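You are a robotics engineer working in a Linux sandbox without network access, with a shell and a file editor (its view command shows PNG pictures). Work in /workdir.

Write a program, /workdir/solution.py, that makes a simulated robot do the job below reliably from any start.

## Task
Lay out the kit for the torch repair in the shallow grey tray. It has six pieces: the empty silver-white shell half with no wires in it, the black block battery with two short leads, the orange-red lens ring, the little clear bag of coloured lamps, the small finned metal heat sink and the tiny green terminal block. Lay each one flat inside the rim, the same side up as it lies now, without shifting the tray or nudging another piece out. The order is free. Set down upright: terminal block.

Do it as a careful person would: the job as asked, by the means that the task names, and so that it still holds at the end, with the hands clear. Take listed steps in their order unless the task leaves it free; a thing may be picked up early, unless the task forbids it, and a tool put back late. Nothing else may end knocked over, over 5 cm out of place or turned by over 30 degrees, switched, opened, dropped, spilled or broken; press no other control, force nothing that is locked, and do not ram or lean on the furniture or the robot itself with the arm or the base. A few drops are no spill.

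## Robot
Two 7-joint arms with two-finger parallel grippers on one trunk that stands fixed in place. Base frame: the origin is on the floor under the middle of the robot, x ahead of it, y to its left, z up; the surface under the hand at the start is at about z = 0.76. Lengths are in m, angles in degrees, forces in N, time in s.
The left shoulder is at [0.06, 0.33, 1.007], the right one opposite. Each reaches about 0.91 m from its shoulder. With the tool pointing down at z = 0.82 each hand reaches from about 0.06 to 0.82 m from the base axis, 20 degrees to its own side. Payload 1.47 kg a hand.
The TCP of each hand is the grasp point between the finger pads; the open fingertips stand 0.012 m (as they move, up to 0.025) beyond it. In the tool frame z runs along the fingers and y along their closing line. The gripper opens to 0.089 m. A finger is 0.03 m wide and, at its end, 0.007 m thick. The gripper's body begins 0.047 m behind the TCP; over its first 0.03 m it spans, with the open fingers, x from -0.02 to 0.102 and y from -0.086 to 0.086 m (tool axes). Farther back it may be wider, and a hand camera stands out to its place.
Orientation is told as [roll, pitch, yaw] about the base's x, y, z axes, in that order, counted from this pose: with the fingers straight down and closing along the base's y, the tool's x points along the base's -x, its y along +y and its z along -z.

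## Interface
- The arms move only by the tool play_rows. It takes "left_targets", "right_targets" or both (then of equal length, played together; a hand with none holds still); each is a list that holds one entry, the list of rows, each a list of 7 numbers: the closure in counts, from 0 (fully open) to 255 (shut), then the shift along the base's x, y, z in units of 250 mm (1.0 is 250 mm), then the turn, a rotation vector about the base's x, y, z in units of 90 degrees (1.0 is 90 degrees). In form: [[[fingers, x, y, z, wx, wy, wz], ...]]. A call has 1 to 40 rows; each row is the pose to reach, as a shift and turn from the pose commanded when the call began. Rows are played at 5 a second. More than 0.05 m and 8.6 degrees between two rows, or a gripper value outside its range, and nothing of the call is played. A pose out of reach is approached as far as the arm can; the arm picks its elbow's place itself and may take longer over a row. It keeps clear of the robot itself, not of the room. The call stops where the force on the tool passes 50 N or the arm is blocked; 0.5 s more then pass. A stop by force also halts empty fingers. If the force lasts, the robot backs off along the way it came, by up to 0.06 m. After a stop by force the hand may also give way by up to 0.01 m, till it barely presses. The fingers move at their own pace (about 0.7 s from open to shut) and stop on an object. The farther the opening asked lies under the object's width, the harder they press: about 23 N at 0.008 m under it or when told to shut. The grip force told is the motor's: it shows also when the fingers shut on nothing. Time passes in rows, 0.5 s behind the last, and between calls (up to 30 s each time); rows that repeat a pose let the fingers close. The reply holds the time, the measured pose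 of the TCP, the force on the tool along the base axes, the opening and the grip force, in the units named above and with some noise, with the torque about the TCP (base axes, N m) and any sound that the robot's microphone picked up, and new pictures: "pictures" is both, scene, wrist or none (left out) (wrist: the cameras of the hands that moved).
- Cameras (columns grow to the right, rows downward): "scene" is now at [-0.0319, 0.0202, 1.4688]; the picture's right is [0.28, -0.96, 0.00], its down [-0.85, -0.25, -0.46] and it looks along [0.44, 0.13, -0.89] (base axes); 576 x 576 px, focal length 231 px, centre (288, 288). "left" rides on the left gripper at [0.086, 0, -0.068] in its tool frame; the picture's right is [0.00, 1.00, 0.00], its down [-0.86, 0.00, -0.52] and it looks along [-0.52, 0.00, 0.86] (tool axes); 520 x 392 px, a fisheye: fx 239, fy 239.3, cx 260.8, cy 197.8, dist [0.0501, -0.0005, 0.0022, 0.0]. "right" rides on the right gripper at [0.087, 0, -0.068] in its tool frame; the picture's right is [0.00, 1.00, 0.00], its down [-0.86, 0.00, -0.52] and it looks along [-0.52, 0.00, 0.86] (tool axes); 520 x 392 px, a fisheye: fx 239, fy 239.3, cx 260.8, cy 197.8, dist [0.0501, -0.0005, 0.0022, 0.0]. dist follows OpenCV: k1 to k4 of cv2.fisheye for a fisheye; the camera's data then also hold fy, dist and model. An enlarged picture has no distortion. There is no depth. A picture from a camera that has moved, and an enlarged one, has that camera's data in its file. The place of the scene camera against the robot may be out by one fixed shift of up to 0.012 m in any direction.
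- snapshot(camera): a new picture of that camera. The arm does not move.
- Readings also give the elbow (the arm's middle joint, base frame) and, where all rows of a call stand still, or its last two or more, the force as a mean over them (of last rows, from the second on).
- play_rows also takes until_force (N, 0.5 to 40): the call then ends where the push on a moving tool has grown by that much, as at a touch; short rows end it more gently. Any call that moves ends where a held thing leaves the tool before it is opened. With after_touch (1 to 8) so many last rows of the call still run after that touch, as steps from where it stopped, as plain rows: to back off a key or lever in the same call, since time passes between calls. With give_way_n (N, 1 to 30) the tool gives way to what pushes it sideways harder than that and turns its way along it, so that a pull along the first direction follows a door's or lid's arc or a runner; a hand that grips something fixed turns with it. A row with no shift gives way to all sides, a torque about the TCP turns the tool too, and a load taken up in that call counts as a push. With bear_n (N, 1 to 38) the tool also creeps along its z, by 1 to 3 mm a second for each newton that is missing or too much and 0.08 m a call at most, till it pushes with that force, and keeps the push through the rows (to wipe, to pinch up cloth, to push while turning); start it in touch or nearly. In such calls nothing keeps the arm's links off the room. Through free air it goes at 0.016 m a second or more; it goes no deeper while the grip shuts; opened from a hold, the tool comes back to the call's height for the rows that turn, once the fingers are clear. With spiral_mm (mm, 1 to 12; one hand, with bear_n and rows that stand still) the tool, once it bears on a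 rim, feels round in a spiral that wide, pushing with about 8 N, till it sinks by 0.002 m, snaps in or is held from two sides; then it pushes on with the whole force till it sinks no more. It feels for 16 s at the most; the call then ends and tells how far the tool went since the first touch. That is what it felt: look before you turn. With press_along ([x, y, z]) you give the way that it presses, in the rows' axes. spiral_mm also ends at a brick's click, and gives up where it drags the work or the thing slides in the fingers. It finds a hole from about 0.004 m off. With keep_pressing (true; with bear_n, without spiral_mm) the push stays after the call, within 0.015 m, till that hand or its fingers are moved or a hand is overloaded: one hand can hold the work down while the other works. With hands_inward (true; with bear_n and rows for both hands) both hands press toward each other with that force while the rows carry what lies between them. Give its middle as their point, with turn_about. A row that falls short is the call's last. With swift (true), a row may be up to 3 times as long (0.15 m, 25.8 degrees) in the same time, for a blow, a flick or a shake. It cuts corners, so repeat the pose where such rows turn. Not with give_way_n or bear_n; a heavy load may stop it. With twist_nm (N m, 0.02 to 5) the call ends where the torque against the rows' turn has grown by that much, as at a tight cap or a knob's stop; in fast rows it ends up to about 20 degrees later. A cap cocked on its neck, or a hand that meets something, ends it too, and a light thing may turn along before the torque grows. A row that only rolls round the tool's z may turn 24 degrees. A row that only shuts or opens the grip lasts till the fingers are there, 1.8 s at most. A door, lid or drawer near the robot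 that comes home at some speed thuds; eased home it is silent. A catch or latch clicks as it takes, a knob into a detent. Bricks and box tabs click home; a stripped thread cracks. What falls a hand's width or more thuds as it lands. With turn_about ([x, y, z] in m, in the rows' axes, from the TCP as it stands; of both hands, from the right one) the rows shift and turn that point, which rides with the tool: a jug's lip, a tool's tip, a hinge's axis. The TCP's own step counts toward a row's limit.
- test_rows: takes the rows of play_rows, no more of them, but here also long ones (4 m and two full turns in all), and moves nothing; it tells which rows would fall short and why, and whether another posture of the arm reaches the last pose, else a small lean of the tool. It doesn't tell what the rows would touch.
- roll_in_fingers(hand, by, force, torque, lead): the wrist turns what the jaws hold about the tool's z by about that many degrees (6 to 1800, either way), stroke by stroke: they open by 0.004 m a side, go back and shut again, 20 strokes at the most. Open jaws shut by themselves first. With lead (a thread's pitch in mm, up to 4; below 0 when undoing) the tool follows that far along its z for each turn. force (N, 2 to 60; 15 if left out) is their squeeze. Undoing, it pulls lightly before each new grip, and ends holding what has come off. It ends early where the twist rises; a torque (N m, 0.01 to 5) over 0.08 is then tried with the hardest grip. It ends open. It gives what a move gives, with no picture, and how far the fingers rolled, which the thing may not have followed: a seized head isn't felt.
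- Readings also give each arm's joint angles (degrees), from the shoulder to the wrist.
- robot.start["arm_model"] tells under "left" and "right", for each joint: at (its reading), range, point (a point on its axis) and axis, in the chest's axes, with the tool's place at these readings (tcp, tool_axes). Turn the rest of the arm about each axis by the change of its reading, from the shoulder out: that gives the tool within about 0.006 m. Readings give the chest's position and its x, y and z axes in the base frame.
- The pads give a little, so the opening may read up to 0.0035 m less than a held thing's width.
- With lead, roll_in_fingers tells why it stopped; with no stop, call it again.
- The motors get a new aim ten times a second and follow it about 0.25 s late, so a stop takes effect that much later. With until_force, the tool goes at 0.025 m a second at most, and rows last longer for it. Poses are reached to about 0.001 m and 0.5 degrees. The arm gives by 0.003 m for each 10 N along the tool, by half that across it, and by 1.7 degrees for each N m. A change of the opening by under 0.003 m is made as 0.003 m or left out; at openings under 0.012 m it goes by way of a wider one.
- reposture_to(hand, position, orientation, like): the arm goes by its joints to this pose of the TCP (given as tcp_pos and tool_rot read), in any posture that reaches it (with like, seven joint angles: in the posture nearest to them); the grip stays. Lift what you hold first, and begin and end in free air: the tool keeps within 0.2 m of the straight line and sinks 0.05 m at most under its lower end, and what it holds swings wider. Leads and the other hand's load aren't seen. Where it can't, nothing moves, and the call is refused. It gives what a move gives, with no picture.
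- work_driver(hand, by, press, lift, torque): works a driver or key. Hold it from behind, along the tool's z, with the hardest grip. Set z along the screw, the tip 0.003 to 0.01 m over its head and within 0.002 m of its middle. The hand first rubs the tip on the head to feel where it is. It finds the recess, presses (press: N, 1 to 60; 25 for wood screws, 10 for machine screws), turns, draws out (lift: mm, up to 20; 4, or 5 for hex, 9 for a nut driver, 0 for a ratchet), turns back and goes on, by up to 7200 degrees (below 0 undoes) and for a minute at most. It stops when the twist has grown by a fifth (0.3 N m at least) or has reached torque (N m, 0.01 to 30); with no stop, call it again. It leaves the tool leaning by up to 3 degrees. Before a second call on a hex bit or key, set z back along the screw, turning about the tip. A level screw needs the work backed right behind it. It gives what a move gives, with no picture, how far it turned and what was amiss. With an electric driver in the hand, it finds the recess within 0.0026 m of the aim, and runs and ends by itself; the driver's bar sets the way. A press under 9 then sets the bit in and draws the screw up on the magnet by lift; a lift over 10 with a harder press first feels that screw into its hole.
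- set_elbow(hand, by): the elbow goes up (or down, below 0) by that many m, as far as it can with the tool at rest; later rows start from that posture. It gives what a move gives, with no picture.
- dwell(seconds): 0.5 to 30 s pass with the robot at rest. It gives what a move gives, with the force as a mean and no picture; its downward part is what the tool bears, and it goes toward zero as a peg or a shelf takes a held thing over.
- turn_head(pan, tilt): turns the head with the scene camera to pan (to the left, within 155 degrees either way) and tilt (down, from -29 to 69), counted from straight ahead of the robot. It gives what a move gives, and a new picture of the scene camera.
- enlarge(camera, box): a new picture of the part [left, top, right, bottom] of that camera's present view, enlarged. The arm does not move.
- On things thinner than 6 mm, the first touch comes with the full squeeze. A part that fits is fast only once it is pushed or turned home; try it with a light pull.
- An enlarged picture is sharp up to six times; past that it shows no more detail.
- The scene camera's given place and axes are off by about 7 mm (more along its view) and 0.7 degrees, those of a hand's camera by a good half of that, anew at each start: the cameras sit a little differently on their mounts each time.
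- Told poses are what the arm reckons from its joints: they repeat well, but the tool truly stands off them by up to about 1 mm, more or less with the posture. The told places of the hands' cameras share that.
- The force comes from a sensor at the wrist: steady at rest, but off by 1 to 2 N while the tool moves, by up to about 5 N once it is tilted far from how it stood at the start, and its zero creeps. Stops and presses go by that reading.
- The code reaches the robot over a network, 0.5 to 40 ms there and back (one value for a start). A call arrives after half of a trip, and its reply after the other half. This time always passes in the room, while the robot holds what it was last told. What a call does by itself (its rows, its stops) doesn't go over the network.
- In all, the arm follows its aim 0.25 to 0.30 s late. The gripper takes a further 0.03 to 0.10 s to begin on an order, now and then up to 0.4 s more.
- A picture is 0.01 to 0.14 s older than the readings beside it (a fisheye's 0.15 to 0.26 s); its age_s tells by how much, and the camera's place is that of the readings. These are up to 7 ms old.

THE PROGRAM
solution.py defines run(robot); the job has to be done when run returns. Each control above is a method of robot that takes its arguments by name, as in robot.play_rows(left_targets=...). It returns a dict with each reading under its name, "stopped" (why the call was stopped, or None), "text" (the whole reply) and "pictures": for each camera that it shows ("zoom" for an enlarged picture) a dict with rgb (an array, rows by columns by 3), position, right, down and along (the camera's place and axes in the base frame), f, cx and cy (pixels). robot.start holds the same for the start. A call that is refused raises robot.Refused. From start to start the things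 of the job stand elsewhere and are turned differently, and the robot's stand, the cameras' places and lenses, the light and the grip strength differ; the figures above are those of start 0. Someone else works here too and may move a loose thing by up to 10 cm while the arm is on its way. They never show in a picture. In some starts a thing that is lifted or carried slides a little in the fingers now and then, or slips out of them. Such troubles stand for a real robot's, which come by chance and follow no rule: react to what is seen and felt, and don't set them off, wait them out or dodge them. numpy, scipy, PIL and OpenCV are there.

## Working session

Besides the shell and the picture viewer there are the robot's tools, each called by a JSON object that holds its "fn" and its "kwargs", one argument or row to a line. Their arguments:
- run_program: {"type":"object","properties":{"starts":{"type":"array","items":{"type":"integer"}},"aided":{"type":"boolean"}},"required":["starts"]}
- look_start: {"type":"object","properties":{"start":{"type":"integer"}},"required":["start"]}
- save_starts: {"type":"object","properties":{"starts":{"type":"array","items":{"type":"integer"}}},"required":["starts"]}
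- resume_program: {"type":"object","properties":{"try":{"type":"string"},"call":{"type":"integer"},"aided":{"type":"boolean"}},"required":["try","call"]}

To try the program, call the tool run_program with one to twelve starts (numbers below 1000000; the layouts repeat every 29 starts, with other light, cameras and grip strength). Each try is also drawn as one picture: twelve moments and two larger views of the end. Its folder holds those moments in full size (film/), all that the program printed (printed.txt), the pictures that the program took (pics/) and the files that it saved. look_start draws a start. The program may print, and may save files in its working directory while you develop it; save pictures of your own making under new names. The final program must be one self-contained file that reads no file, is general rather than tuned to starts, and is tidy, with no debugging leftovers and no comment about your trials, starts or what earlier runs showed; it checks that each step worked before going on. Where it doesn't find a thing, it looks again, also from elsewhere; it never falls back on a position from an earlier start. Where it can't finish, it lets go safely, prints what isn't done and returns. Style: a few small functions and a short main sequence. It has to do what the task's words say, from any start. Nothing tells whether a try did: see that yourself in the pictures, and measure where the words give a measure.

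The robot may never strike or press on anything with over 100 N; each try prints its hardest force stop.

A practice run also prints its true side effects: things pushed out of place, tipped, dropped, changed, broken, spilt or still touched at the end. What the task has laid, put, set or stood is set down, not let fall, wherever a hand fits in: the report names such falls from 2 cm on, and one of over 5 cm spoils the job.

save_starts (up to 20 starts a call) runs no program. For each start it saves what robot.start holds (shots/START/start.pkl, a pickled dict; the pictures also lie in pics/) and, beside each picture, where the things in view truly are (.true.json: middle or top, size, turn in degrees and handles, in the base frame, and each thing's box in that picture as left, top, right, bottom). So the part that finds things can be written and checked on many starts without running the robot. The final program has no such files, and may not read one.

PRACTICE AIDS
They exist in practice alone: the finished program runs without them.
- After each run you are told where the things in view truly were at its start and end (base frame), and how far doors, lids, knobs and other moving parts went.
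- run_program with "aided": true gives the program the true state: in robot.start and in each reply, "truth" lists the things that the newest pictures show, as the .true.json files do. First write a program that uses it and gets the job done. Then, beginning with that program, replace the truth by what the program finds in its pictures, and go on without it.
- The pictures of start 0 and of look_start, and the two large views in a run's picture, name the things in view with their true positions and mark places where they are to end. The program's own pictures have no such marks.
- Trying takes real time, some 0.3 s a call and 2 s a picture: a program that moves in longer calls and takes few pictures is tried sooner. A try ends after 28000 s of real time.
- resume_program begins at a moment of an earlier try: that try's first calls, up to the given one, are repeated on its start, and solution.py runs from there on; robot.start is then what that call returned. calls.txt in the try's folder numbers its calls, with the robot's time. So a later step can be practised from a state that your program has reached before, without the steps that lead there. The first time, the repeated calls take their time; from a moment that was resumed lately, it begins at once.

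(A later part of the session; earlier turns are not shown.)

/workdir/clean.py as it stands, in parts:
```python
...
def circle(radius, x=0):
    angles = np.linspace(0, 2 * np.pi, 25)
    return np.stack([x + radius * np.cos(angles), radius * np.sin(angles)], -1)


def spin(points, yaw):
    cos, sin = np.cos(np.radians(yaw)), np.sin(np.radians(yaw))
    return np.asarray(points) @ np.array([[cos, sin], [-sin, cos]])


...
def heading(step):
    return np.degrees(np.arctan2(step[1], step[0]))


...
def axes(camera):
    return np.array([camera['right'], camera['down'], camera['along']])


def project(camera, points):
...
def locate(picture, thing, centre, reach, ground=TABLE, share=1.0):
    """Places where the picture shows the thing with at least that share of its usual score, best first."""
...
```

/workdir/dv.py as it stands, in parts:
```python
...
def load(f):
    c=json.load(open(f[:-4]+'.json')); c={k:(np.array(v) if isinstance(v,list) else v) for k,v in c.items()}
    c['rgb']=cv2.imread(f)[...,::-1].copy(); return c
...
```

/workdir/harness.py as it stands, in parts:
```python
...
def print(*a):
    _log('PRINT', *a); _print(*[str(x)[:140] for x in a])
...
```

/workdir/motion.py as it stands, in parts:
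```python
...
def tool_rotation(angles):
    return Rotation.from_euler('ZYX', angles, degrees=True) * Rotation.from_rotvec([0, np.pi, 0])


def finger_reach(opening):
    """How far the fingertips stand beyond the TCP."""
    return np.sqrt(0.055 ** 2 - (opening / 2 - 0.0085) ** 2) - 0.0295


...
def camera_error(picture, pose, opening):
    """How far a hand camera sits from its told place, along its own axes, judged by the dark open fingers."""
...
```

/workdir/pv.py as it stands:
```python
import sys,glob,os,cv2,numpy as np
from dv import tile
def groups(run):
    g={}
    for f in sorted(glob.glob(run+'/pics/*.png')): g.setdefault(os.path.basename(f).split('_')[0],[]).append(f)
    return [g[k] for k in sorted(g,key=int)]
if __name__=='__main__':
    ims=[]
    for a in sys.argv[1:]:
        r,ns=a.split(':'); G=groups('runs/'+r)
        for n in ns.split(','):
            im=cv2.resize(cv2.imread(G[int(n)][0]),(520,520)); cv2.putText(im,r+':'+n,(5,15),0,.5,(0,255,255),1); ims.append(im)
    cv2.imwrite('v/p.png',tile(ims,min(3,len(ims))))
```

```bash
cd /workdir && cat > ce.py <<'E'
import sys,glob,pickle,numpy as np,clean as c
np.set_printoptions(suppress=True,precision=1)
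for p in sys.argv[1:]:
  for run in sorted(glob.glob(f'runs/{p}*')):
    R=pickle.load(open(run+'/rec.pkl','rb')); T={t.name:t for t in [c.TRAY,*c.PIECES]}
    out={}
    for r in R:
        if np.isscalar(r['reach']) and r['reach']==0.008 and r['found'] and r['true'] is not None:
            s,q=max(r['found'],key=lambda m:m[0]); d=(q[:2]-r['true'][:2])*1000
            if s<r['share']*T[r['name']].least_score or np.linalg.norm(d)>25: continue
            h=c.heading(r['true'][:2]-np.array(r['cam']['position'][:2]))
            out.setdefault(r['name'][:3],[]).append(c.spin(d,-h).round().astype(int).tolist())
    print(run[5:],out)
E
python3 ce.py 032 033 034 | sed 's/ //g'; ls runs/034_start223/pics | head -8; cat runs/034_start223/pics/000_left.json
```

```text
032_start203{'hea':[[0,-1]],'ter':[[-2,-1]],'bat':[[0,-1]],'bag':[[1,-1]],'len':[[-1,-1]],'she':[[-3,0]]}
032_start204{'hea':[[1,0]],'ter':[[0,-1]],'bat':[[1,1]],'bag':[[1,-1]],'len':[[0,-1]],'she':[[0,-1]]}
032_start205{'hea':[[-1,1]],'ter':[[-1,0]],'bat':[[-1,1]],'bag':[[-1,0]],'len':[[-1,-1]],'she':[[0,1]]}
032_start206{'hea':[[-1,0]],'ter':[[-1,1]],'bat':[[-1,2]],'bag':[[0,1]],'len':[[0,3]],'she':[[0,1]]}
032_start207{'hea':[[0,1]],'ter':[[0,0]],'bat':[[0,-1],[1,-1]],'bag':[[1,0]],'len':[[1,0]],'she':[[1,0]]}
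032_start208{'hea':[[0,1],[-1,1]],'ter':[[-2,1],[-1,0]],'bat':[[-3,-1],[-1,-1]],'bag':[[0,2]],'len':[[-2,2]],'she':[[-1,-1]]}
032_start209{'hea':[[2,1]],'ter':[[-1,1]],'bat':[[1,1]],'bag':[[-1,1]],'len':[[2,1]],'she':[[0,0]]}
032_start210{'hea':[[1,-2]],'ter':[[1,-1]],'bat':[[0,-1],[1,0]],'bag':[[1,-1]],'len':[[1,-1]],'she':[[1,-2]]}
033_start211{'hea':[[1,1]],'ter':[[-1,0]],'bat':[[-2,0]],'bag':[[0,1]],'len':[[0,1]],'she':[[1,1]]}
033_start212{'hea':[[0,1]],'ter':[[1,1]],'bat':[[1,1]],'bag':[[1,2]],'len':[[0,3]],'she':[[1,0]]}
033_start213{'hea':[[-2,0]],'ter':[[-2,-1]],'bat':[[-2,0]],'bag':[[-1,-2]],'len':[[-1,0]],'she':[[-1,0]]}
033_start214{'hea':[[0,-1],[-3,-2]],'ter':[[-1,0]],'bat':[[-2,0],[-1,0]],'bag':[[1,-1]],'len':[[-1,-1]],'she':[[-3,-1]]}
033_start215{'hea':[[0,-1]],'ter':[[-1,0]],'bat':[[-1,-1]],'bag':[[0,-1]],'len':[[0,0]],'she':[[-1,-1]]}
033_start216{'hea':[[1,0]],'ter':[[0,0]],'bat':[[0,1]],'bag':[[2,1]],'len':[[1,0]],'she':[[0,0]]}
033_start217{'hea':[[0,-1]],'ter':[[1,-1]],'bat':[[1,-1]],'bag':[[1,-1]],'len':[[0,0],[1,0]],'she':[[0,-1]]}
033_start218{'hea':[[0,1]],'ter':[[-2,0]],'bat':[[-2,-1]],'bag':[[-2,1]],'len':[[-1,0]],'she':[[-2,1]]}
033_start219{'hea':[[2,2]],'ter':[[0,2]],'bat':[[0,2]],'bag':[[0,1]],'len':[[0,2]],'she':[[0,1]]}
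033_start220{'hea':[[-1,0]],'ter':[[-1,1]],'bat':[[-2,1]],'bag':[[-1,1]],'len':[[0,2]],'she':[[1,0]]}
033_start221{'hea':[[-1,1]],'ter':[[0,-1]],'bat':[[1,-1]],'bag':[[2,-1]],'len':[[1,0]],'she':[[1,0]]}
034_start222{'hea':[[0,-1]],'ter':[[0,-1]],'bat':[[0,0]],'bag':[[1,0]],'len':[[-1,-1]],'she':[[-2,-2]]}
034_start223{'hea':[[0,1]],'ter':[[0,1]],'bat':[[-9,0]],'bag':[[-5,0]],'len':[[-4,0]],'she':[[-10,8]]}
034_start224{'hea':[[0,1],[2,-1]],'ter':[[1,0]],'bat':[[1,1]],'bag':[[1,-1]],'len':[[2,-1]],'she':[[1,-1]]}
034_start225{'hea':[[1,-1]],'ter':[[1,1]],'bat':[[1,-2]],'bag':[[2,0]],'len':[[1,-1]],'she':[[0,0]]}
034_start226{'hea':[[-1,0]],'ter':[[-1,0]],'bat':[[-2,0]],'bag':[[-1,-1]],'len':[[0,1]],'she':[[1,2]]}
034_start227{'hea':[[1,2]],'ter':[[1,1]],'bat':[[0,1]],'bag':[[1,0]],'len':[[1,1]],'she':[[1,1]]}
034_start228{'hea':[[2,0]],'ter':[[0,-1]],'bat':[[0,-2]],'bag':[[2,-1]],'len':[[0,0]],'she':[[-1,-1]]}
034_start229{'hea':[[-2,0],[0,0]],'ter':[[0,1]],'bat':[[1,0]],'bag':[[0,0]],'len':[[-1,1]],'she':[[-5,0]]}
034_start230{'hea':[[1,0]],'ter':[[0,0]],'bat':[[0,0]],'bag':[[0,0]],'len':[[1,1]],'she':[[0,0]]}
034_start231{'hea':[[0,0],[-1,-1]],'ter':[[0,-2]],'bat':[[1,0]],'bag':[[1,-1]],'len':[[0,0]],'she':[[-1,-1]]}
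000_left.json
000_left.png
000_right.json
000_right.png
000_scene.json
000_scene.png
004_scene.json
004_scene.png
{"position": [0.3806, 0.2076, 1.0356], "right": [-0.0068, 1.0, 0.0016], "down": [0.8559, 0.0051, 0.517], "along": [0.517, 0.0048, -0.8559], "f": 239.0, "cx": 260.8, "cy": 197.8, "fy": 239.3, "dist": [0.0501, -0.0005, 0.0022, 0.0], "model": "fisheye", "age_s": 0.223}
```

{"fn": "save_starts", "kwargs": {
  "starts": [223]
}}

```text
shots/223: start.pkl, pics/000_scene.true.json, pics/000_right.true.json, pics/000_left.true.json
```

```bash
cd /workdir && cat > ce2.py <<'E'
import sys,pickle,numpy as np,cv2,clean as c
np.set_printoptions(suppress=True,precision=1)
S=pickle.load(open(f'shots/{sys.argv[1]}/start.pkl','rb')); ims=[]
for side in 'left','right':
    pic=S['pictures'][side]; pose=np.array([*S[f'{side}_tcp_pos'],*S[f'{side}_tool_rot'][::-1]]); o=S[f'{side}_width']
    e=c.camera_error(pic,pose,o); print(side,e*1000,pose,o)
    im=cv2.resize(pic['rgb'][...,::-1],None,fx=1.8,fy=1.8,interpolation=cv2.INTER_CUBIC)
    inner,end=500*o,1000*c.finger_reach(o)-1.5
    sides=[((15,inner+1.5,end),(15,inner+5.5,end)),((12,inner,end),(-12,inner,end)),((-15,inner,end-4),(-15,inner,end-25)),((15,inner+7,end-3),(15,inner+7,end-9))]
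    P=pose[:3]+c.tool_rotation(pose[3:]).apply(np.vstack([np.linspace(a,b,8)*[1,f,1]/1000 for a,b in sides for f in (1,-1)]))
    for err,col in (0*e,(0,0,255)),(e,(0,255,0)):
        for u,v in zip(*c.project(pic,P-err@c.axes(pic))): cv2.circle(im,(int(u*1.8),int(v*1.8)),1,col,-1)
    ims.append(im)
cv2.imwrite('v/p.png',np.hstack(ims))
E
python3 ce2.py 223
```

```text
left [ 3.  -1.2  5.1] [0.5 0.2 1.  0.3 0.  0.1] 0.0887
right [ 0.2 -1.  -1.8] [ 0.4 -0.1  1.   0.1  0.   0. ] 0.0887
```

View /workdir/v/p.png

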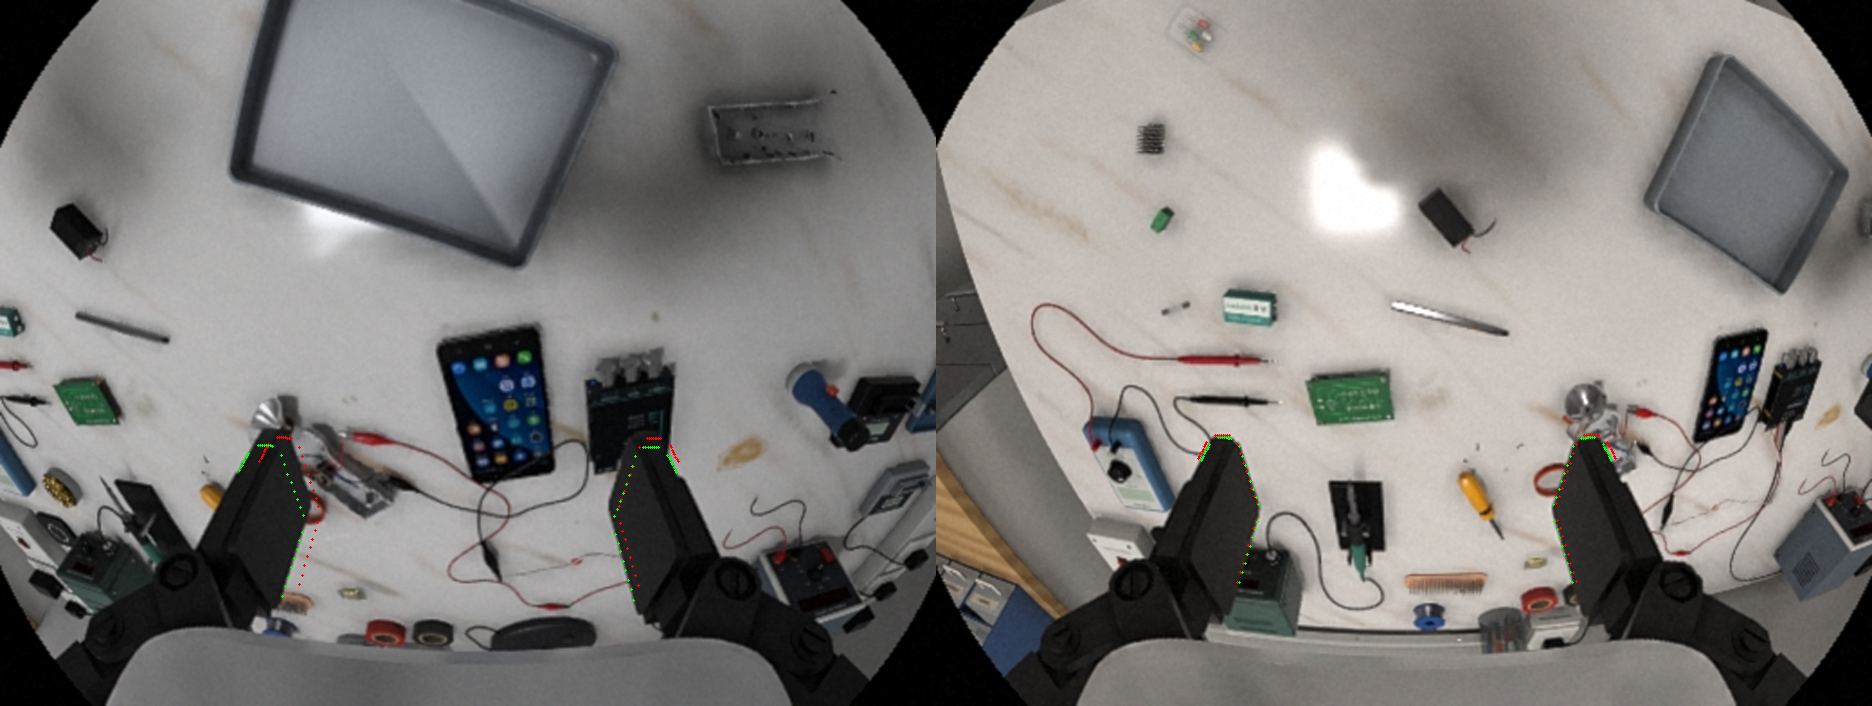

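{"fn": "save_starts", "kwargs": {
  "starts": [203,204,205,206,207,208,209,210,211,212,213,214,215,216,217]
}}

```text
shots/203: start.pkl, pics/000_scene.true.json, pics/000_right.true.json, pics/000_left.true.json
shots/204: start.pkl, pics/000_scene.true.json, pics/000_right.true.json, pics/000_left.true.json
shots/205: start.pkl, pics/000_scene.true.json, pics/000_right.true.json, pics/000_left.true.json
shots/206: start.pkl, pics/000_scene.true.json, pics/000_right.true.json, pics/000_left.true.json
shots/207: start.pkl, pics/000_scene.true.json, pics/000_right.true.json, pics/000_left.true.json
shots/208: start.pkl, pics/000_scene.true.json, pics/000_right.true.json, pics/000_left.true.json
shots/209: start.pkl, pics/000_scene.true.json, pics/000_right.true.json, pics/000_left.true.json
shots/210: start.pkl, pics/000_scene.true.json, pics/000_right.true.json, pics/000_left.true.json
shots/211: start.pkl, pics/000_scene.true.json, pics/000_right.true.json, pics/000_left.true.json
shots/212: start.pkl, pics/000_scene.true.json, pics/000_right.true.json, pics/000_left.true.json
shots/213: start.pkl, pics/000_scene.true.json, pics/000_right.true.json, pics/000_left.true.json
shots/214: start.pkl, pics/000_scene.true.json, pics/000_right.true.json, pics/000_left.true.json
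shots/215: start.pkl, pics/000_scene.true.json, pics/000_right.true.json, pics/000_left.true.json
shots/216: start.pkl, pics/000_scene.true.json, pics/000_right.true.json, pics/000_left.true.json
shots/217: start.pkl, pics/000_scene.true.json, pics/000_right.true.json, pics/000_left.true.json
```

{"fn": "save_starts", "kwargs": {
  "starts": [218,219,220,221,222,224,225,226,227,228,229,230,231]
}}

```text
shots/218: start.pkl, pics/000_scene.true.json, pics/000_right.true.json, pics/000_left.true.json
shots/219: start.pkl, pics/000_scene.true.json, pics/000_right.true.json, pics/000_left.true.json
shots/220: start.pkl, pics/000_scene.true.json, pics/000_right.true.json, pics/000_left.true.json
shots/221: start.pkl, pics/000_scene.true.json, pics/000_right.true.json, pics/000_left.true.json
shots/222: start.pkl, pics/000_scene.true.json, pics/000_right.true.json, pics/000_left.true.json
shots/224: start.pkl, pics/000_scene.true.json, pics/000_right.true.json, pics/000_left.true.json
shots/225: start.pkl, pics/000_scene.true.json, pics/000_right.true.json, pics/000_left.true.json
shots/226: start.pkl, pics/000_scene.true.json, pics/000_right.true.json, pics/000_left.true.json
shots/227: start.pkl, pics/000_scene.true.json, pics/000_right.true.json, pics/000_left.true.json
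shots/228: start.pkl, pics/000_scene.true.json, pics/000_right.true.json, pics/000_left.true.json
shots/229: start.pkl, pics/000_scene.true.json, pics/000_right.true.json, pics/000_left.true.json
shots/230: start.pkl, pics/000_scene.true.json, pics/000_right.true.json, pics/000_left.true.json
shots/231: start.pkl, pics/000_scene.true.json, pics/000_right.true.json, pics/000_left.true.json
```

```bash
cd /workdir && cat > ce3.py <<'E'
import sys,glob,pickle,json,time,numpy as np,cv2,clean as c
from pv import groups
np.set_printoptions(suppress=True,precision=1)
T={t.name:t for t in [c.TRAY,*c.PIECES]}; A=[]; B=[]; W=[]
for run in sorted(glob.glob('runs/03[234]_*')):
    n=run.split('start')[1]; S=pickle.load(open(f'shots/{n}/start.pkl','rb')); G=groups(run); R=pickle.load(open(run+'/rec.pkl','rb'))
    st={}; L={}; E={}; hist={}
    for side in 'left','right':
        st[side]=S['pictures'][side],np.array([*S[f'{side}_tcp_pos'],*S[f'{side}_tool_rot'][::-1]]); L[side]=st[side][0]['rgb']
        E[side]=c.camera_error(st[side][0],st[side][1],c.OPEN); hist[side]=[E[side]]
    done=set(); a=[]; b=[]
    for r in R:
        if not np.isscalar(r['reach']): continue
        f=G[r['pic']-1][0]; side='left' if 'left' in f else 'right'
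        if r['reach']!=0.008:
            if f not in done:
                done.add(f); L[side]=np.maximum(L[side],cv2.imread(f)[...,::-1]); t0=time.time()
                E[side]=c.camera_error(dict(st[side][0],rgb=L[side]),st[side][1],c.OPEN); hist[side].append(E[side]); dt=time.time()-t0
        elif r['found'] and r['true'] is not None:
            s,q=max(r['found'],key=lambda m:m[0]); d=(q[:2]-r['true'][:2])*1000
            if s<r['share']*T[r['name']].least_score or np.linalg.norm(d)>25: continue
            z=G[r['pic']][0]; cam=json.load(open(z[:-4]+'.json')); cam['rgb']=cv2.imread(z)[...,::-1].copy()
            cam['position']=np.array(cam['position'])+E[side]@c.axes(cam)
            p=c.locate(cam,T[r['name']],r['true'],0.008,r['ground'],0.5)
            a.append(np.linalg.norm(d)); b.append(np.linalg.norm(p[0][:2]-r['true'][:2])*1000 if p else 99)
    A+=a; B+=b
    print(n,'%.1f %.1f'%(max(a),max(b)),*[(np.array(hist[s])[[0,1,3,-1]]*1000).round(1).tolist() for s in ('left',)],flush=True)
    W.append(L['left'][200:,60:460,::-1])
print(np.percentile(A,[50,90,99]),np.percentile(B,[50,90,99]),dt)
cv2.imwrite('v/p.png',np.vstack([np.hstack(W[i:i+4]) for i in (0,8,20)]))
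E
OMP_NUM_THREADS=1 timeout 570 python3 ce3.py | sed 's/, /,/g'
```

```text
203 3.0 2.2 [[-1.4,1.6,-0.3],[-1.4,1.6,-0.3],[-1.4,1.4,0.0],[-1.4,1.4,-0.3]]
204 1.6 1.6 [[-1.6,-0.4,-2.1],[-1.4,-0.4,-2.4],[-1.4,-0.4,-2.4],[-1.4,-0.4,-2.4]]
205 1.5 1.8 [[-4.2,1.6,0.0],[-4.0,1.8,0.3],[-4.0,1.8,0.3],[-4.0,1.6,0.0]]
206 2.6 2.4 [[2.4,2.8,5.4],[2.4,2.8,5.4],[2.2,3.0,5.7],[2.2,3.0,5.4]]
207 1.2 1.1 [[-3.2,3.4,-1.5],[-3.2,3.4,-1.5],[-3.2,3.4,-1.8],[-3.2,3.4,-1.8]]
208 2.8 2.8 [[2.0,-2.2,-1.8],[2.0,-2.2,-1.8],[2.0,-2.2,-2.1],[2.0,-2.2,-1.8]]
209 2.0 2.2 [[-0.2,-0.2,-4.5],[-0.2,0.0,-4.5],[-0.2,-0.2,-4.5],[-0.2,-0.2,-4.5]]
210 2.4 2.1 [[-2.0,-0.2,-6.6],[-2.0,-0.2,-6.6],[-1.8,0.0,-6.9],[-1.8,0.0,-6.9]]
211 2.4 1.4 [[0.6,2.0,-2.1],[0.6,2.0,-2.1],[0.6,2.0,-2.1],[0.6,2.0,-2.1]]
212 2.7 2.3 [[1.0,-3.0,2.1],[1.0,-2.8,2.1],[1.0,-3.0,2.1],[1.0,-3.0,2.1]]
213 2.2 2.6 [[0.6,-5.6,-8.1],[0.6,-5.6,-8.1],[0.6,-5.4,-7.8],[0.6,-5.4,-8.1]]
214 3.7 3.5 [[1.0,-0.4,-1.8],[1.0,-0.2,-1.8],[1.0,-0.2,-2.1],[1.0,-0.2,-2.1]]
215 1.5 1.6 [[-1.6,0.2,3.3],[-1.6,0.2,3.3],[-1.6,0.2,3.3],[-1.6,0.2,3.3]]
216 2.3 2.3 [[2.4,2.2,-2.7],[2.4,2.2,-2.7],[2.4,2.2,-2.7],[2.4,2.2,-2.7]]
217 1.4 1.8 [[-4.0,-1.2,0.9],[-4.0,-1.2,0.9],[-4.0,-1.2,0.9],[-4.0,-1.2,0.6]]
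218 2.4 2.5 [[0.2,-1.0,1.8],[0.2,-0.8,1.8],[0.2,-0.8,1.8],[0.2,-0.8,1.8]]
219 2.8 2.4 [[-1.6,1.6,-0.3],[-1.6,1.6,0.0],[-1.6,1.6,0.0],[-1.6,1.6,0.0]]
220 2.4 2.3 [[-3.6,0.4,1.5],[-3.6,0.6,1.5],[-3.6,0.6,1.5],[-3.6,0.6,1.5]]
221 1.8 1.6 [[-2.4,2.0,5.1],[-2.4,2.2,5.1],[-2.4,2.2,5.1],[-2.4,2.2,5.1]]
222 2.4 2.1 [[-1.2,0.8,3.0],[-1.2,1.0,3.0],[-1.0,1.2,2.4],[-1.0,1.2,2.4]]
223 12.9 2.9 [[3.0,-1.2,4.8],[3.0,2.2,-0.9],[3.0,2.2,-0.9],[3.0,2.0,-0.9]]
224 1.9 2.3 [[1.0,0.0,2.7],[1.0,0.0,2.7],[1.0,0.2,2.4],[1.0,0.2,2.4]]
225 2.3 2.2 [[-0.8,0.8,-4.5],[-0.8,0.8,-4.5],[-0.8,0.8,-4.5],[-0.8,0.8,-4.5]]
226 2.0 2.0 [[1.8,-1.4,-0.9],[1.8,-1.2,-0.6],[1.8,-1.4,-0.9],[1.8,-1.4,-0.9]]
227 2.1 2.6 [[1.4,3.4,1.5],[1.4,3.4,1.5],[1.4,3.4,1.5],[1.4,3.4,1.5]]
228 2.2 2.2 [[-3.4,2.2,-2.4],[-3.4,2.4,-2.4],[-3.4,2.4,-2.1],[-3.4,2.4,-2.1]]
229 4.8 4.3 [[0.8,0.0,0.0],[0.8,0.0,0.0],[0.8,0.0,0.0],[0.8,0.0,0.0]]
230 1.0 1.0 [[0.4,-1.8,1.2],[0.4,-1.8,1.2],[0.2,-1.8,1.2],[0.2,-1.8,1.2]]
231 1.6 1.7 [[-2.8,3.0,-1.2],[-2.8,3.0,-1.2],[-2.8,3.0,-1.2],[-2.6,3.0,-1.5]]
[1.3 2.4 5.6] [1.3 2.3 3. ] 0.13096833229064941
```

```bash
cd /workdir && cat mk.sh && cat vision.py
```

```text
#!/bin/sh
cd /workdir; cat vision.py motion.py > clean.py
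if [ "$1" = clean ]; then cp clean.py solution.py; else cat clean.py harness.py $1 > solution.py; fi
python3 -m pyflakes clean.py 2>/dev/null; python3 -c "import solution"; wc -l clean.py
"""Lays the six pieces of the torch repair kit in the grey tray.

Places are (x, y, yaw) and tool poses (x, y, z, yaw, pitch, roll), in metres and degrees.
Each thing is drawn in millimetres about its grasp point; the jaws close along its y.
"""
from collections import Counter, namedtuple
from contextlib import suppress
from itertools import chain, product

import cv2
import numpy as np
from scipy.spatial.transform import Rotation

TABLE = 0.76
TRAY_FLOOR = TABLE + 0.004
TONES = {TABLE: 1, TRAY_FLOOR: 0.82}  # how light each ground is drawn
HIGH = 0.95  # the hands travel freely above this height
OPEN = 0.0888
SPARE = {TABLE: 0.014, TRAY_FLOOR: 0.008}  # how much wider than a piece the fingers open on each ground
BENCH_MIDDLE, BENCH_REACH = np.array([0.52, 0.05]), np.array([0.32, 0.55])
SEARCH_SPOTS = list(product((0.31, 0.52, 0.73), (0.44, 0.22, 0, -0.22, -0.44)))
SIDES = 180, 60, 300  # twists of the wrist that show a thing from all round
OTHER_GRIPS = (90, 0), (0, 0.012), (90, 0.012)  # turn and shift, for a hemmed-in piece
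TRIES = 12


def box(length, width, x=0, y=0):
    return np.array([(-1, -1), (1, -1), (1, 1), (-1, 1), (-1, -1)]) * [length / 2, width / 2] + [x, y]


def circle(radius, x=0):
    angles = np.linspace(0, 2 * np.pi, 25)
    return np.stack([x + radius * np.cos(angles), radius * np.sin(angles)], -1)


def spin(points, yaw):
    cos, sin = np.cos(np.radians(yaw)), np.sin(np.radians(yaw))
    return np.asarray(points) @ np.array([[cos, sin], [-sin, cos]])


def wrap(angle, period=360):
    return (angle + period / 2) % period - period / 2


def heading(step):
    return np.degrees(np.arctan2(step[1], step[0]))


def apart(one, other):
    return np.linalg.norm(np.subtract(one[:2], other[:2]))


# A mark is a cue that shows within or along some outlines, at each of the given heights.
Mark = namedtuple('Mark', 'cue heights outlines')
# A block can tip over. Its blob shows however it lies; the outlines on its faces, by (axis, side), tell how.
Block = namedtuple('Block', 'blob least_fit faces')
# A rounded thing rolls in the grip unless both fingertips reach flat down to the ground.
Thing = namedtuple('Thing', 'name size symmetry slot least_score marks block rounded', defaults=[None, False])

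SHELL_RIM = np.array([(45, 27), (40, 26), (34, 23), (28, 20), (21, 18.7), (-55, 18.3), (-51, -18.3), (36, -18.3),
                      (46, -21), (57, -25)])
FINS = [np.array([(-10, y), (10, y)]) for y in np.linspace(-10.5, 10.5, 13)]
COMB = [np.array([(y, -4.2), (y, 6.5)]) for y in np.linspace(-10.5, 10.5, 13)] + [np.array([(-11, -4.2), (11, -4.2)])]
SCREWS = [circle(1.7, x) for x in (-7.5, -2.5, 2.5, 7.5)]
WIRE_HOLES = [box(3.2, 4, x, -3.2) for x in (-7.5, -2.5, 2.5, 7.5)]
# Upright, tipped with the top toward -x, and upside down.
STANCES = [Rotation.from_euler('zy', angles, degrees=True).as_matrix()
           for angles in ((0, 0), (0, -90), (90, -90), (180, -90), (270, -90), (90, 180))]

TRAY_INSIDE = 194, 144
TRAY = Thing('tray', (200, 150, 25), 180, None, 0.57, [Mark('edge', [24], [box(197, 147)])])
# The slots leave room for the fingers and for the battery's stiff leads, whichever way round a piece is laid.
PIECES = [
    Thing('heat sink', (20, 22, 13), 180, (-14, -17, 90), 0.4,
          [Mark('edge', [13], FINS), Mark('edge', [1], [box(20, 22)]), Mark('busy', [2, 13], [box(20, 22)])],
          Block(Mark('busy', [8], [circle(17)]), 0.43, {(2, 1): FINS, (0, 1): COMB, (0, -1): COMB})),
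    Thing('terminal block', (20, 10, 13), 180, (-14, -49, 90), 0.42,
          [Mark('green', [0, 13], [box(20, 10)])],
          Block(Mark('green', [5], [circle(9)]), 0.36, {(2, 1): SCREWS, (1, 1): WIRE_HOLES})),
    Thing('battery', (42, 22, 20), 180, (47, -33, 0), 0.66,
          [Mark('dark', [0, 20], [box(41.5, 21.5)])]),
    Thing('bag of lamps', (52, 34, 12), 360, (-62, -33, 0), 0.3,
          [Mark('red', [6], [box(9, 5, 0.8, 8.3)]), Mark('green', [6], [box(9, 5, -0.6, -3)]),
           Mark('amber', [6], [box(9, 5, 8.1, -9)])], rounded=True),
    Thing('lens ring', (50, 50, 11), 1, (-63, 25, 0), 0.3,
          [Mark('red', [0, 5, 11], [circle(25), circle(21.5)])]),
    Thing('shell half', (115, 39, 23), 360, (30, 31, 0), 0.5,
          [Mark('edge', [18], [SHELL_RIM]), Mark('ridge', [18], [SHELL_RIM]), Mark('grey', [18], [box(90, 30, -10)])]),
]


# ---------------------------------------------------------------- seeing

def axes(camera):
    return np.array([camera['right'], camera['down'], camera['along']])


def project(camera, points):
    x, y, z = np.moveaxis((np.asarray(points) - camera['position']) @ axes(camera).T, -1, 0)
    if camera.get('model') == 'fisheye':
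        off_axis = np.hypot(x, y) + 1e-9
        angle = np.arctan2(off_axis, z)
        scale = angle * np.polyval([*camera['dist'][::-1], 1], angle ** 2) / off_axis
    else:
        scale = 1 / np.maximum(z, 1e-3)
    return camera['cx'] + camera['f'] * scale * x, camera['cy'] + camera.get('fy', camera['f']) * scale * y


def sample(image, u, v):
    return cv2.remap(image, np.float32(u - 0.5), np.float32(v - 0.5), cv2.INTER_LINEAR,
                     borderMode=cv2.BORDER_REPLICATE)


def blur(image, sigma):
    return cv2.GaussianBlur(image, (0, 0), sigma)


def plan_view(picture, xs, ys, ground, height):
    """The picture laid onto a level above the ground, evened out in colour, and where it has data."""
    u, v = project(picture, np.stack(np.broadcast_arrays(xs, ys[:, None], ground + height / 1000), -1))
    rows, columns = picture['rgb'].shape[:2]
    seen = (u > 2) & (v > 2) & (u < columns - 2) & (v < rows - 2)
    pixels_per_cell = np.median(np.hypot(np.diff(u), np.diff(v)))
    view = sample(blur(picture['rgb'], np.clip(0.3 * pixels_per_cell, 0.1, 3)), u, v).astype('f4') + 1
    colours = view[seen][::7] if seen.sum() > 100 else np.ones((10, 3))
    light = np.argsort(colours.sum(1))[len(colours) * 55 // 100:len(colours) * 9 // 10]
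    return view / colours[light].mean(0) * TONES[ground], seen


def edges(brightness, seen, grain, softness, faintest):
    """Edges as vectors at twice their normal's angle, up to 1 long."""
    dy, dx = np.gradient(blur(np.log(brightness + 0.15), softness / grain), grain)
    weight = seen / (dx * dx + dy * dy + faintest ** 2)
    return np.float32(np.dstack([(dx * dx - dy * dy) * weight, 2 * dx * dy * weight]))


def cue_map(cue, view, seen, grain):
    """How strongly each cell shows the cue, up to 1."""
    if cue == 'edge':
        return blur(edges(view.mean(-1), seen, grain, 0.4, 0.025), 0.7 / grain)
    shade = np.log(view.mean(-1) + 0.15)
    if cue == 'ridge':
        xx, yy, xy = (cv2.Sobel(blur(shade, 0.6 / grain), -1, *order) for order in ((2, 0), (0, 2), (1, 1)))
        weight = seen * (xx + yy < 0) / (np.hypot(xx - yy, 2 * xy) + 0.04 * grain ** 2)
        return blur(np.float32(np.dstack([(yy - xx) * weight, -2 * xy * weight])), 0.5 / grain)
    detail = (blur(shade, 0.4 / grain) - blur(shade, 1.2 / grain)) ** 2
    if cue == 'busy':
        return seen * (1 - 1 / (1 + blur(detail, 1 / grain) / 0.03 ** 2))
    if cue == 'grey':
        view = blur(view, 1 / grain)
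        tint = cv2.dilate(np.ptp(view, axis=-1) / (view.max(-1) + 0.1), np.ones((int(12 / grain) | 1,) * 2))
        plain = np.clip(3 - 10 * tint, 0, 1) * np.clip(view.max(-1) / 0.15 - 2, 0, 1)
        return seen * (2 * plain - 1) * (1 - 1 / (1 + blur(detail, 3 / grain) / 0.02 ** 2))
    if cue == 'dark':
        return seen * np.clip((0.5 - view.max(-1)) / 0.15, 0, 1)
    r, g, b = np.moveaxis(view / (view.max(-1, keepdims=True) + 0.1), -1, 0)
    if cue == 'green':
        across_screws = np.ones((int(4 / grain) | 1,) * 2)
        return seen * cv2.morphologyEx(np.clip((g - np.maximum(r, b)) / 0.2, 0, 1), cv2.MORPH_CLOSE, across_screws)
    return seen * np.clip((r - np.maximum(g, b)) / 0.3 if cue == 'red' else (np.minimum(r, g) - b) / 0.25, 0, 1)


def stencil(mark, yaw, grain, half):
    """Weights that score a cue map: along the outlines for lines, else inside against the surround."""
    lines = [np.round((spin(outline, yaw) / grain + half) * 16).astype('i4') for outline in mark.outlines]
    if mark.cue in ('edge', 'ridge'):
        field = np.zeros((2 * half + 1, 2 * half + 1, 2), 'f4')
        for line in lines:
            for a, b in zip(line, line[1:]):
                twice = 2 * np.arctan2(*(b - a)[::-1])
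                cv2.line(field, a.tolist(), b.tolist(), (-np.cos(twice), -np.sin(twice)), shift=4)
        return field / np.linalg.norm(field, axis=-1).sum()
    inside = cv2.fillPoly(np.zeros((2 * half + 1,) * 2, 'u1'), lines, 1, shift=4)
    away = cv2.distanceTransform(1 - inside, cv2.DIST_L2, 3) * grain
    surround = (away > 1.25) & (away < 5)
    penalty = {'grey': 0, 'busy': 1}.get(mark.cue, 1.75)
    return np.float32(inside / inside.sum() - penalty * surround / surround.sum())


def radius(thing):
    return np.hypot(*thing.size[:2]) / 2


def grid(centre, reach, grain, margin):
    """The x and y of cells, grain mm wide, that lie within reach of the centre or in a margin of so many more."""
    cells = np.round(np.ones(2) * reach * 1000 / grain) + margin
    return [middle + np.arange(-n, n + 1) * grain / 1000 for middle, n in zip(centre, cells)]


def matches(picture, thing, centre, reach, ground, grain, yaws, count):
    """The best few (score, place) of the thing within reach of the centre, on a grid of grain mm."""
    half = int((radius(thing) + 5) / grain) + 1
    xs, ys = grid(centre, reach, grain, half)
    layers = [np.float32(np.min([cue_map(mark.cue, *plan_view(picture, xs, ys, ground, height), grain)
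                                 for height in mark.heights], 0)) for mark in thing.marks]
    best, best_yaw = -1, 0
    for yaw in yaws:
        fits = [cv2.matchTemplate(layer, stencil(mark, yaw, grain, half), cv2.TM_CCORR)
                for layer, mark in zip(layers, thing.marks)]
        score = np.prod(np.maximum(fits, 0.02), 0) ** (1 / len(fits))
        best, best_yaw = np.maximum(score, best), np.where(score > best, yaw, best_yaw)
    found = []
    for _ in range(count):
        row, column = np.unravel_index(best.argmax(), best.shape)
        found.append((float(best[row, column]), np.array([xs[column + half], ys[row + half], best_yaw[row, column]])))
        cv2.circle(best, (int(column), int(row)), int(radius(thing) / grain), -1, -1)
    return [match for match in found if match[0] > 0]


def locate(picture, thing, centre, reach, ground=TABLE, share=1.0):
    """Places where the picture shows the thing with at least that share of its usual score, best first."""
    grain = max(0.8, radius(thing) / 45)
    step = min(np.degrees(2.5 * grain / radius(thing)), 10)
    rough = matches(picture, thing, centre, reach, ground, grain, np.arange(0, thing.symmetry, step), 3)
    fine = [matches(picture, thing, place, 0.005, ground, 0.6, place[2] + np.linspace(-step, step, 9), 1)[0]
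            for _, place in rough]
    return [place for score, place in sorted(fine, key=lambda match: -match[0]) if score >= share * thing.least_score]


def wireframe(piece, turn, eye):
    """The visible outlines of a turned block, cast from the eye onto the level of the block's middle."""
    for axis, side in product(range(3), (1, -1)):
        if side * (eye @ turn)[axis] > piece.size[axis] / 2:
            for outline in box(*np.delete(piece.size, axis)), *piece.block.faces.get((axis, side), []):
                points = np.insert(outline, axis, side * piece.size[axis] / 2, 1) @ turn.T
                yield eye[:2] + (points - eye)[:, :2] * eye[2] / (eye[2] - points[:, 2:])


def stance_fits(picture, piece, stance, spot, ground):
    """For yaws all round, the best (fit, x, y, yaw) of a block in that stance near the spot."""
    grain, half, middle = 0.5, 52, np.abs(stance[2]) @ piece.size / 2
    xs, ys = grid(spot, 0.015, grain, half)
    view, seen = plan_view(picture, xs, ys, ground, middle)
    layer = edges(view.min(-1), seen, grain, 0.3, 0.05)
    eye = 1000 * (picture['position'] - [*spot[:2], ground]) - [0, 0, middle]
    for yaw in range(0, 360, 6):
        turn = Rotation.from_euler('z', yaw, degrees=True).as_matrix() @ stance
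        lines = stencil(Mark('edge', [middle], wireframe(piece, turn, eye)), 0, grain, half)
        _, fit, _, (column, row) = cv2.minMaxLoc(cv2.matchTemplate(layer, lines, cv2.TM_CCORR))
        yield fit * np.sqrt(lines.any(-1).sum() / 500), xs[column + half], ys[row + half], yaw


def how_it_lies(pictures, piece, spot, ground):
    """The (fit, block as it lies, place) that best explain the pictures. A tipped block has no marks."""
    fits = np.mean([[list(stance_fits(picture, piece, stance, spot, ground)) for stance in STANCES]
                    for picture in pictures], 0)
    stance, yaw = np.unravel_index(fits[..., 0].argmax(), fits.shape[:2])
    tipped = piece._replace(size=tuple(np.abs(STANCES[stance]) @ piece.size), marks=[])
    return fits[stance, yaw, 0], tipped if stance else piece, fits[stance, yaw, 1:]
```

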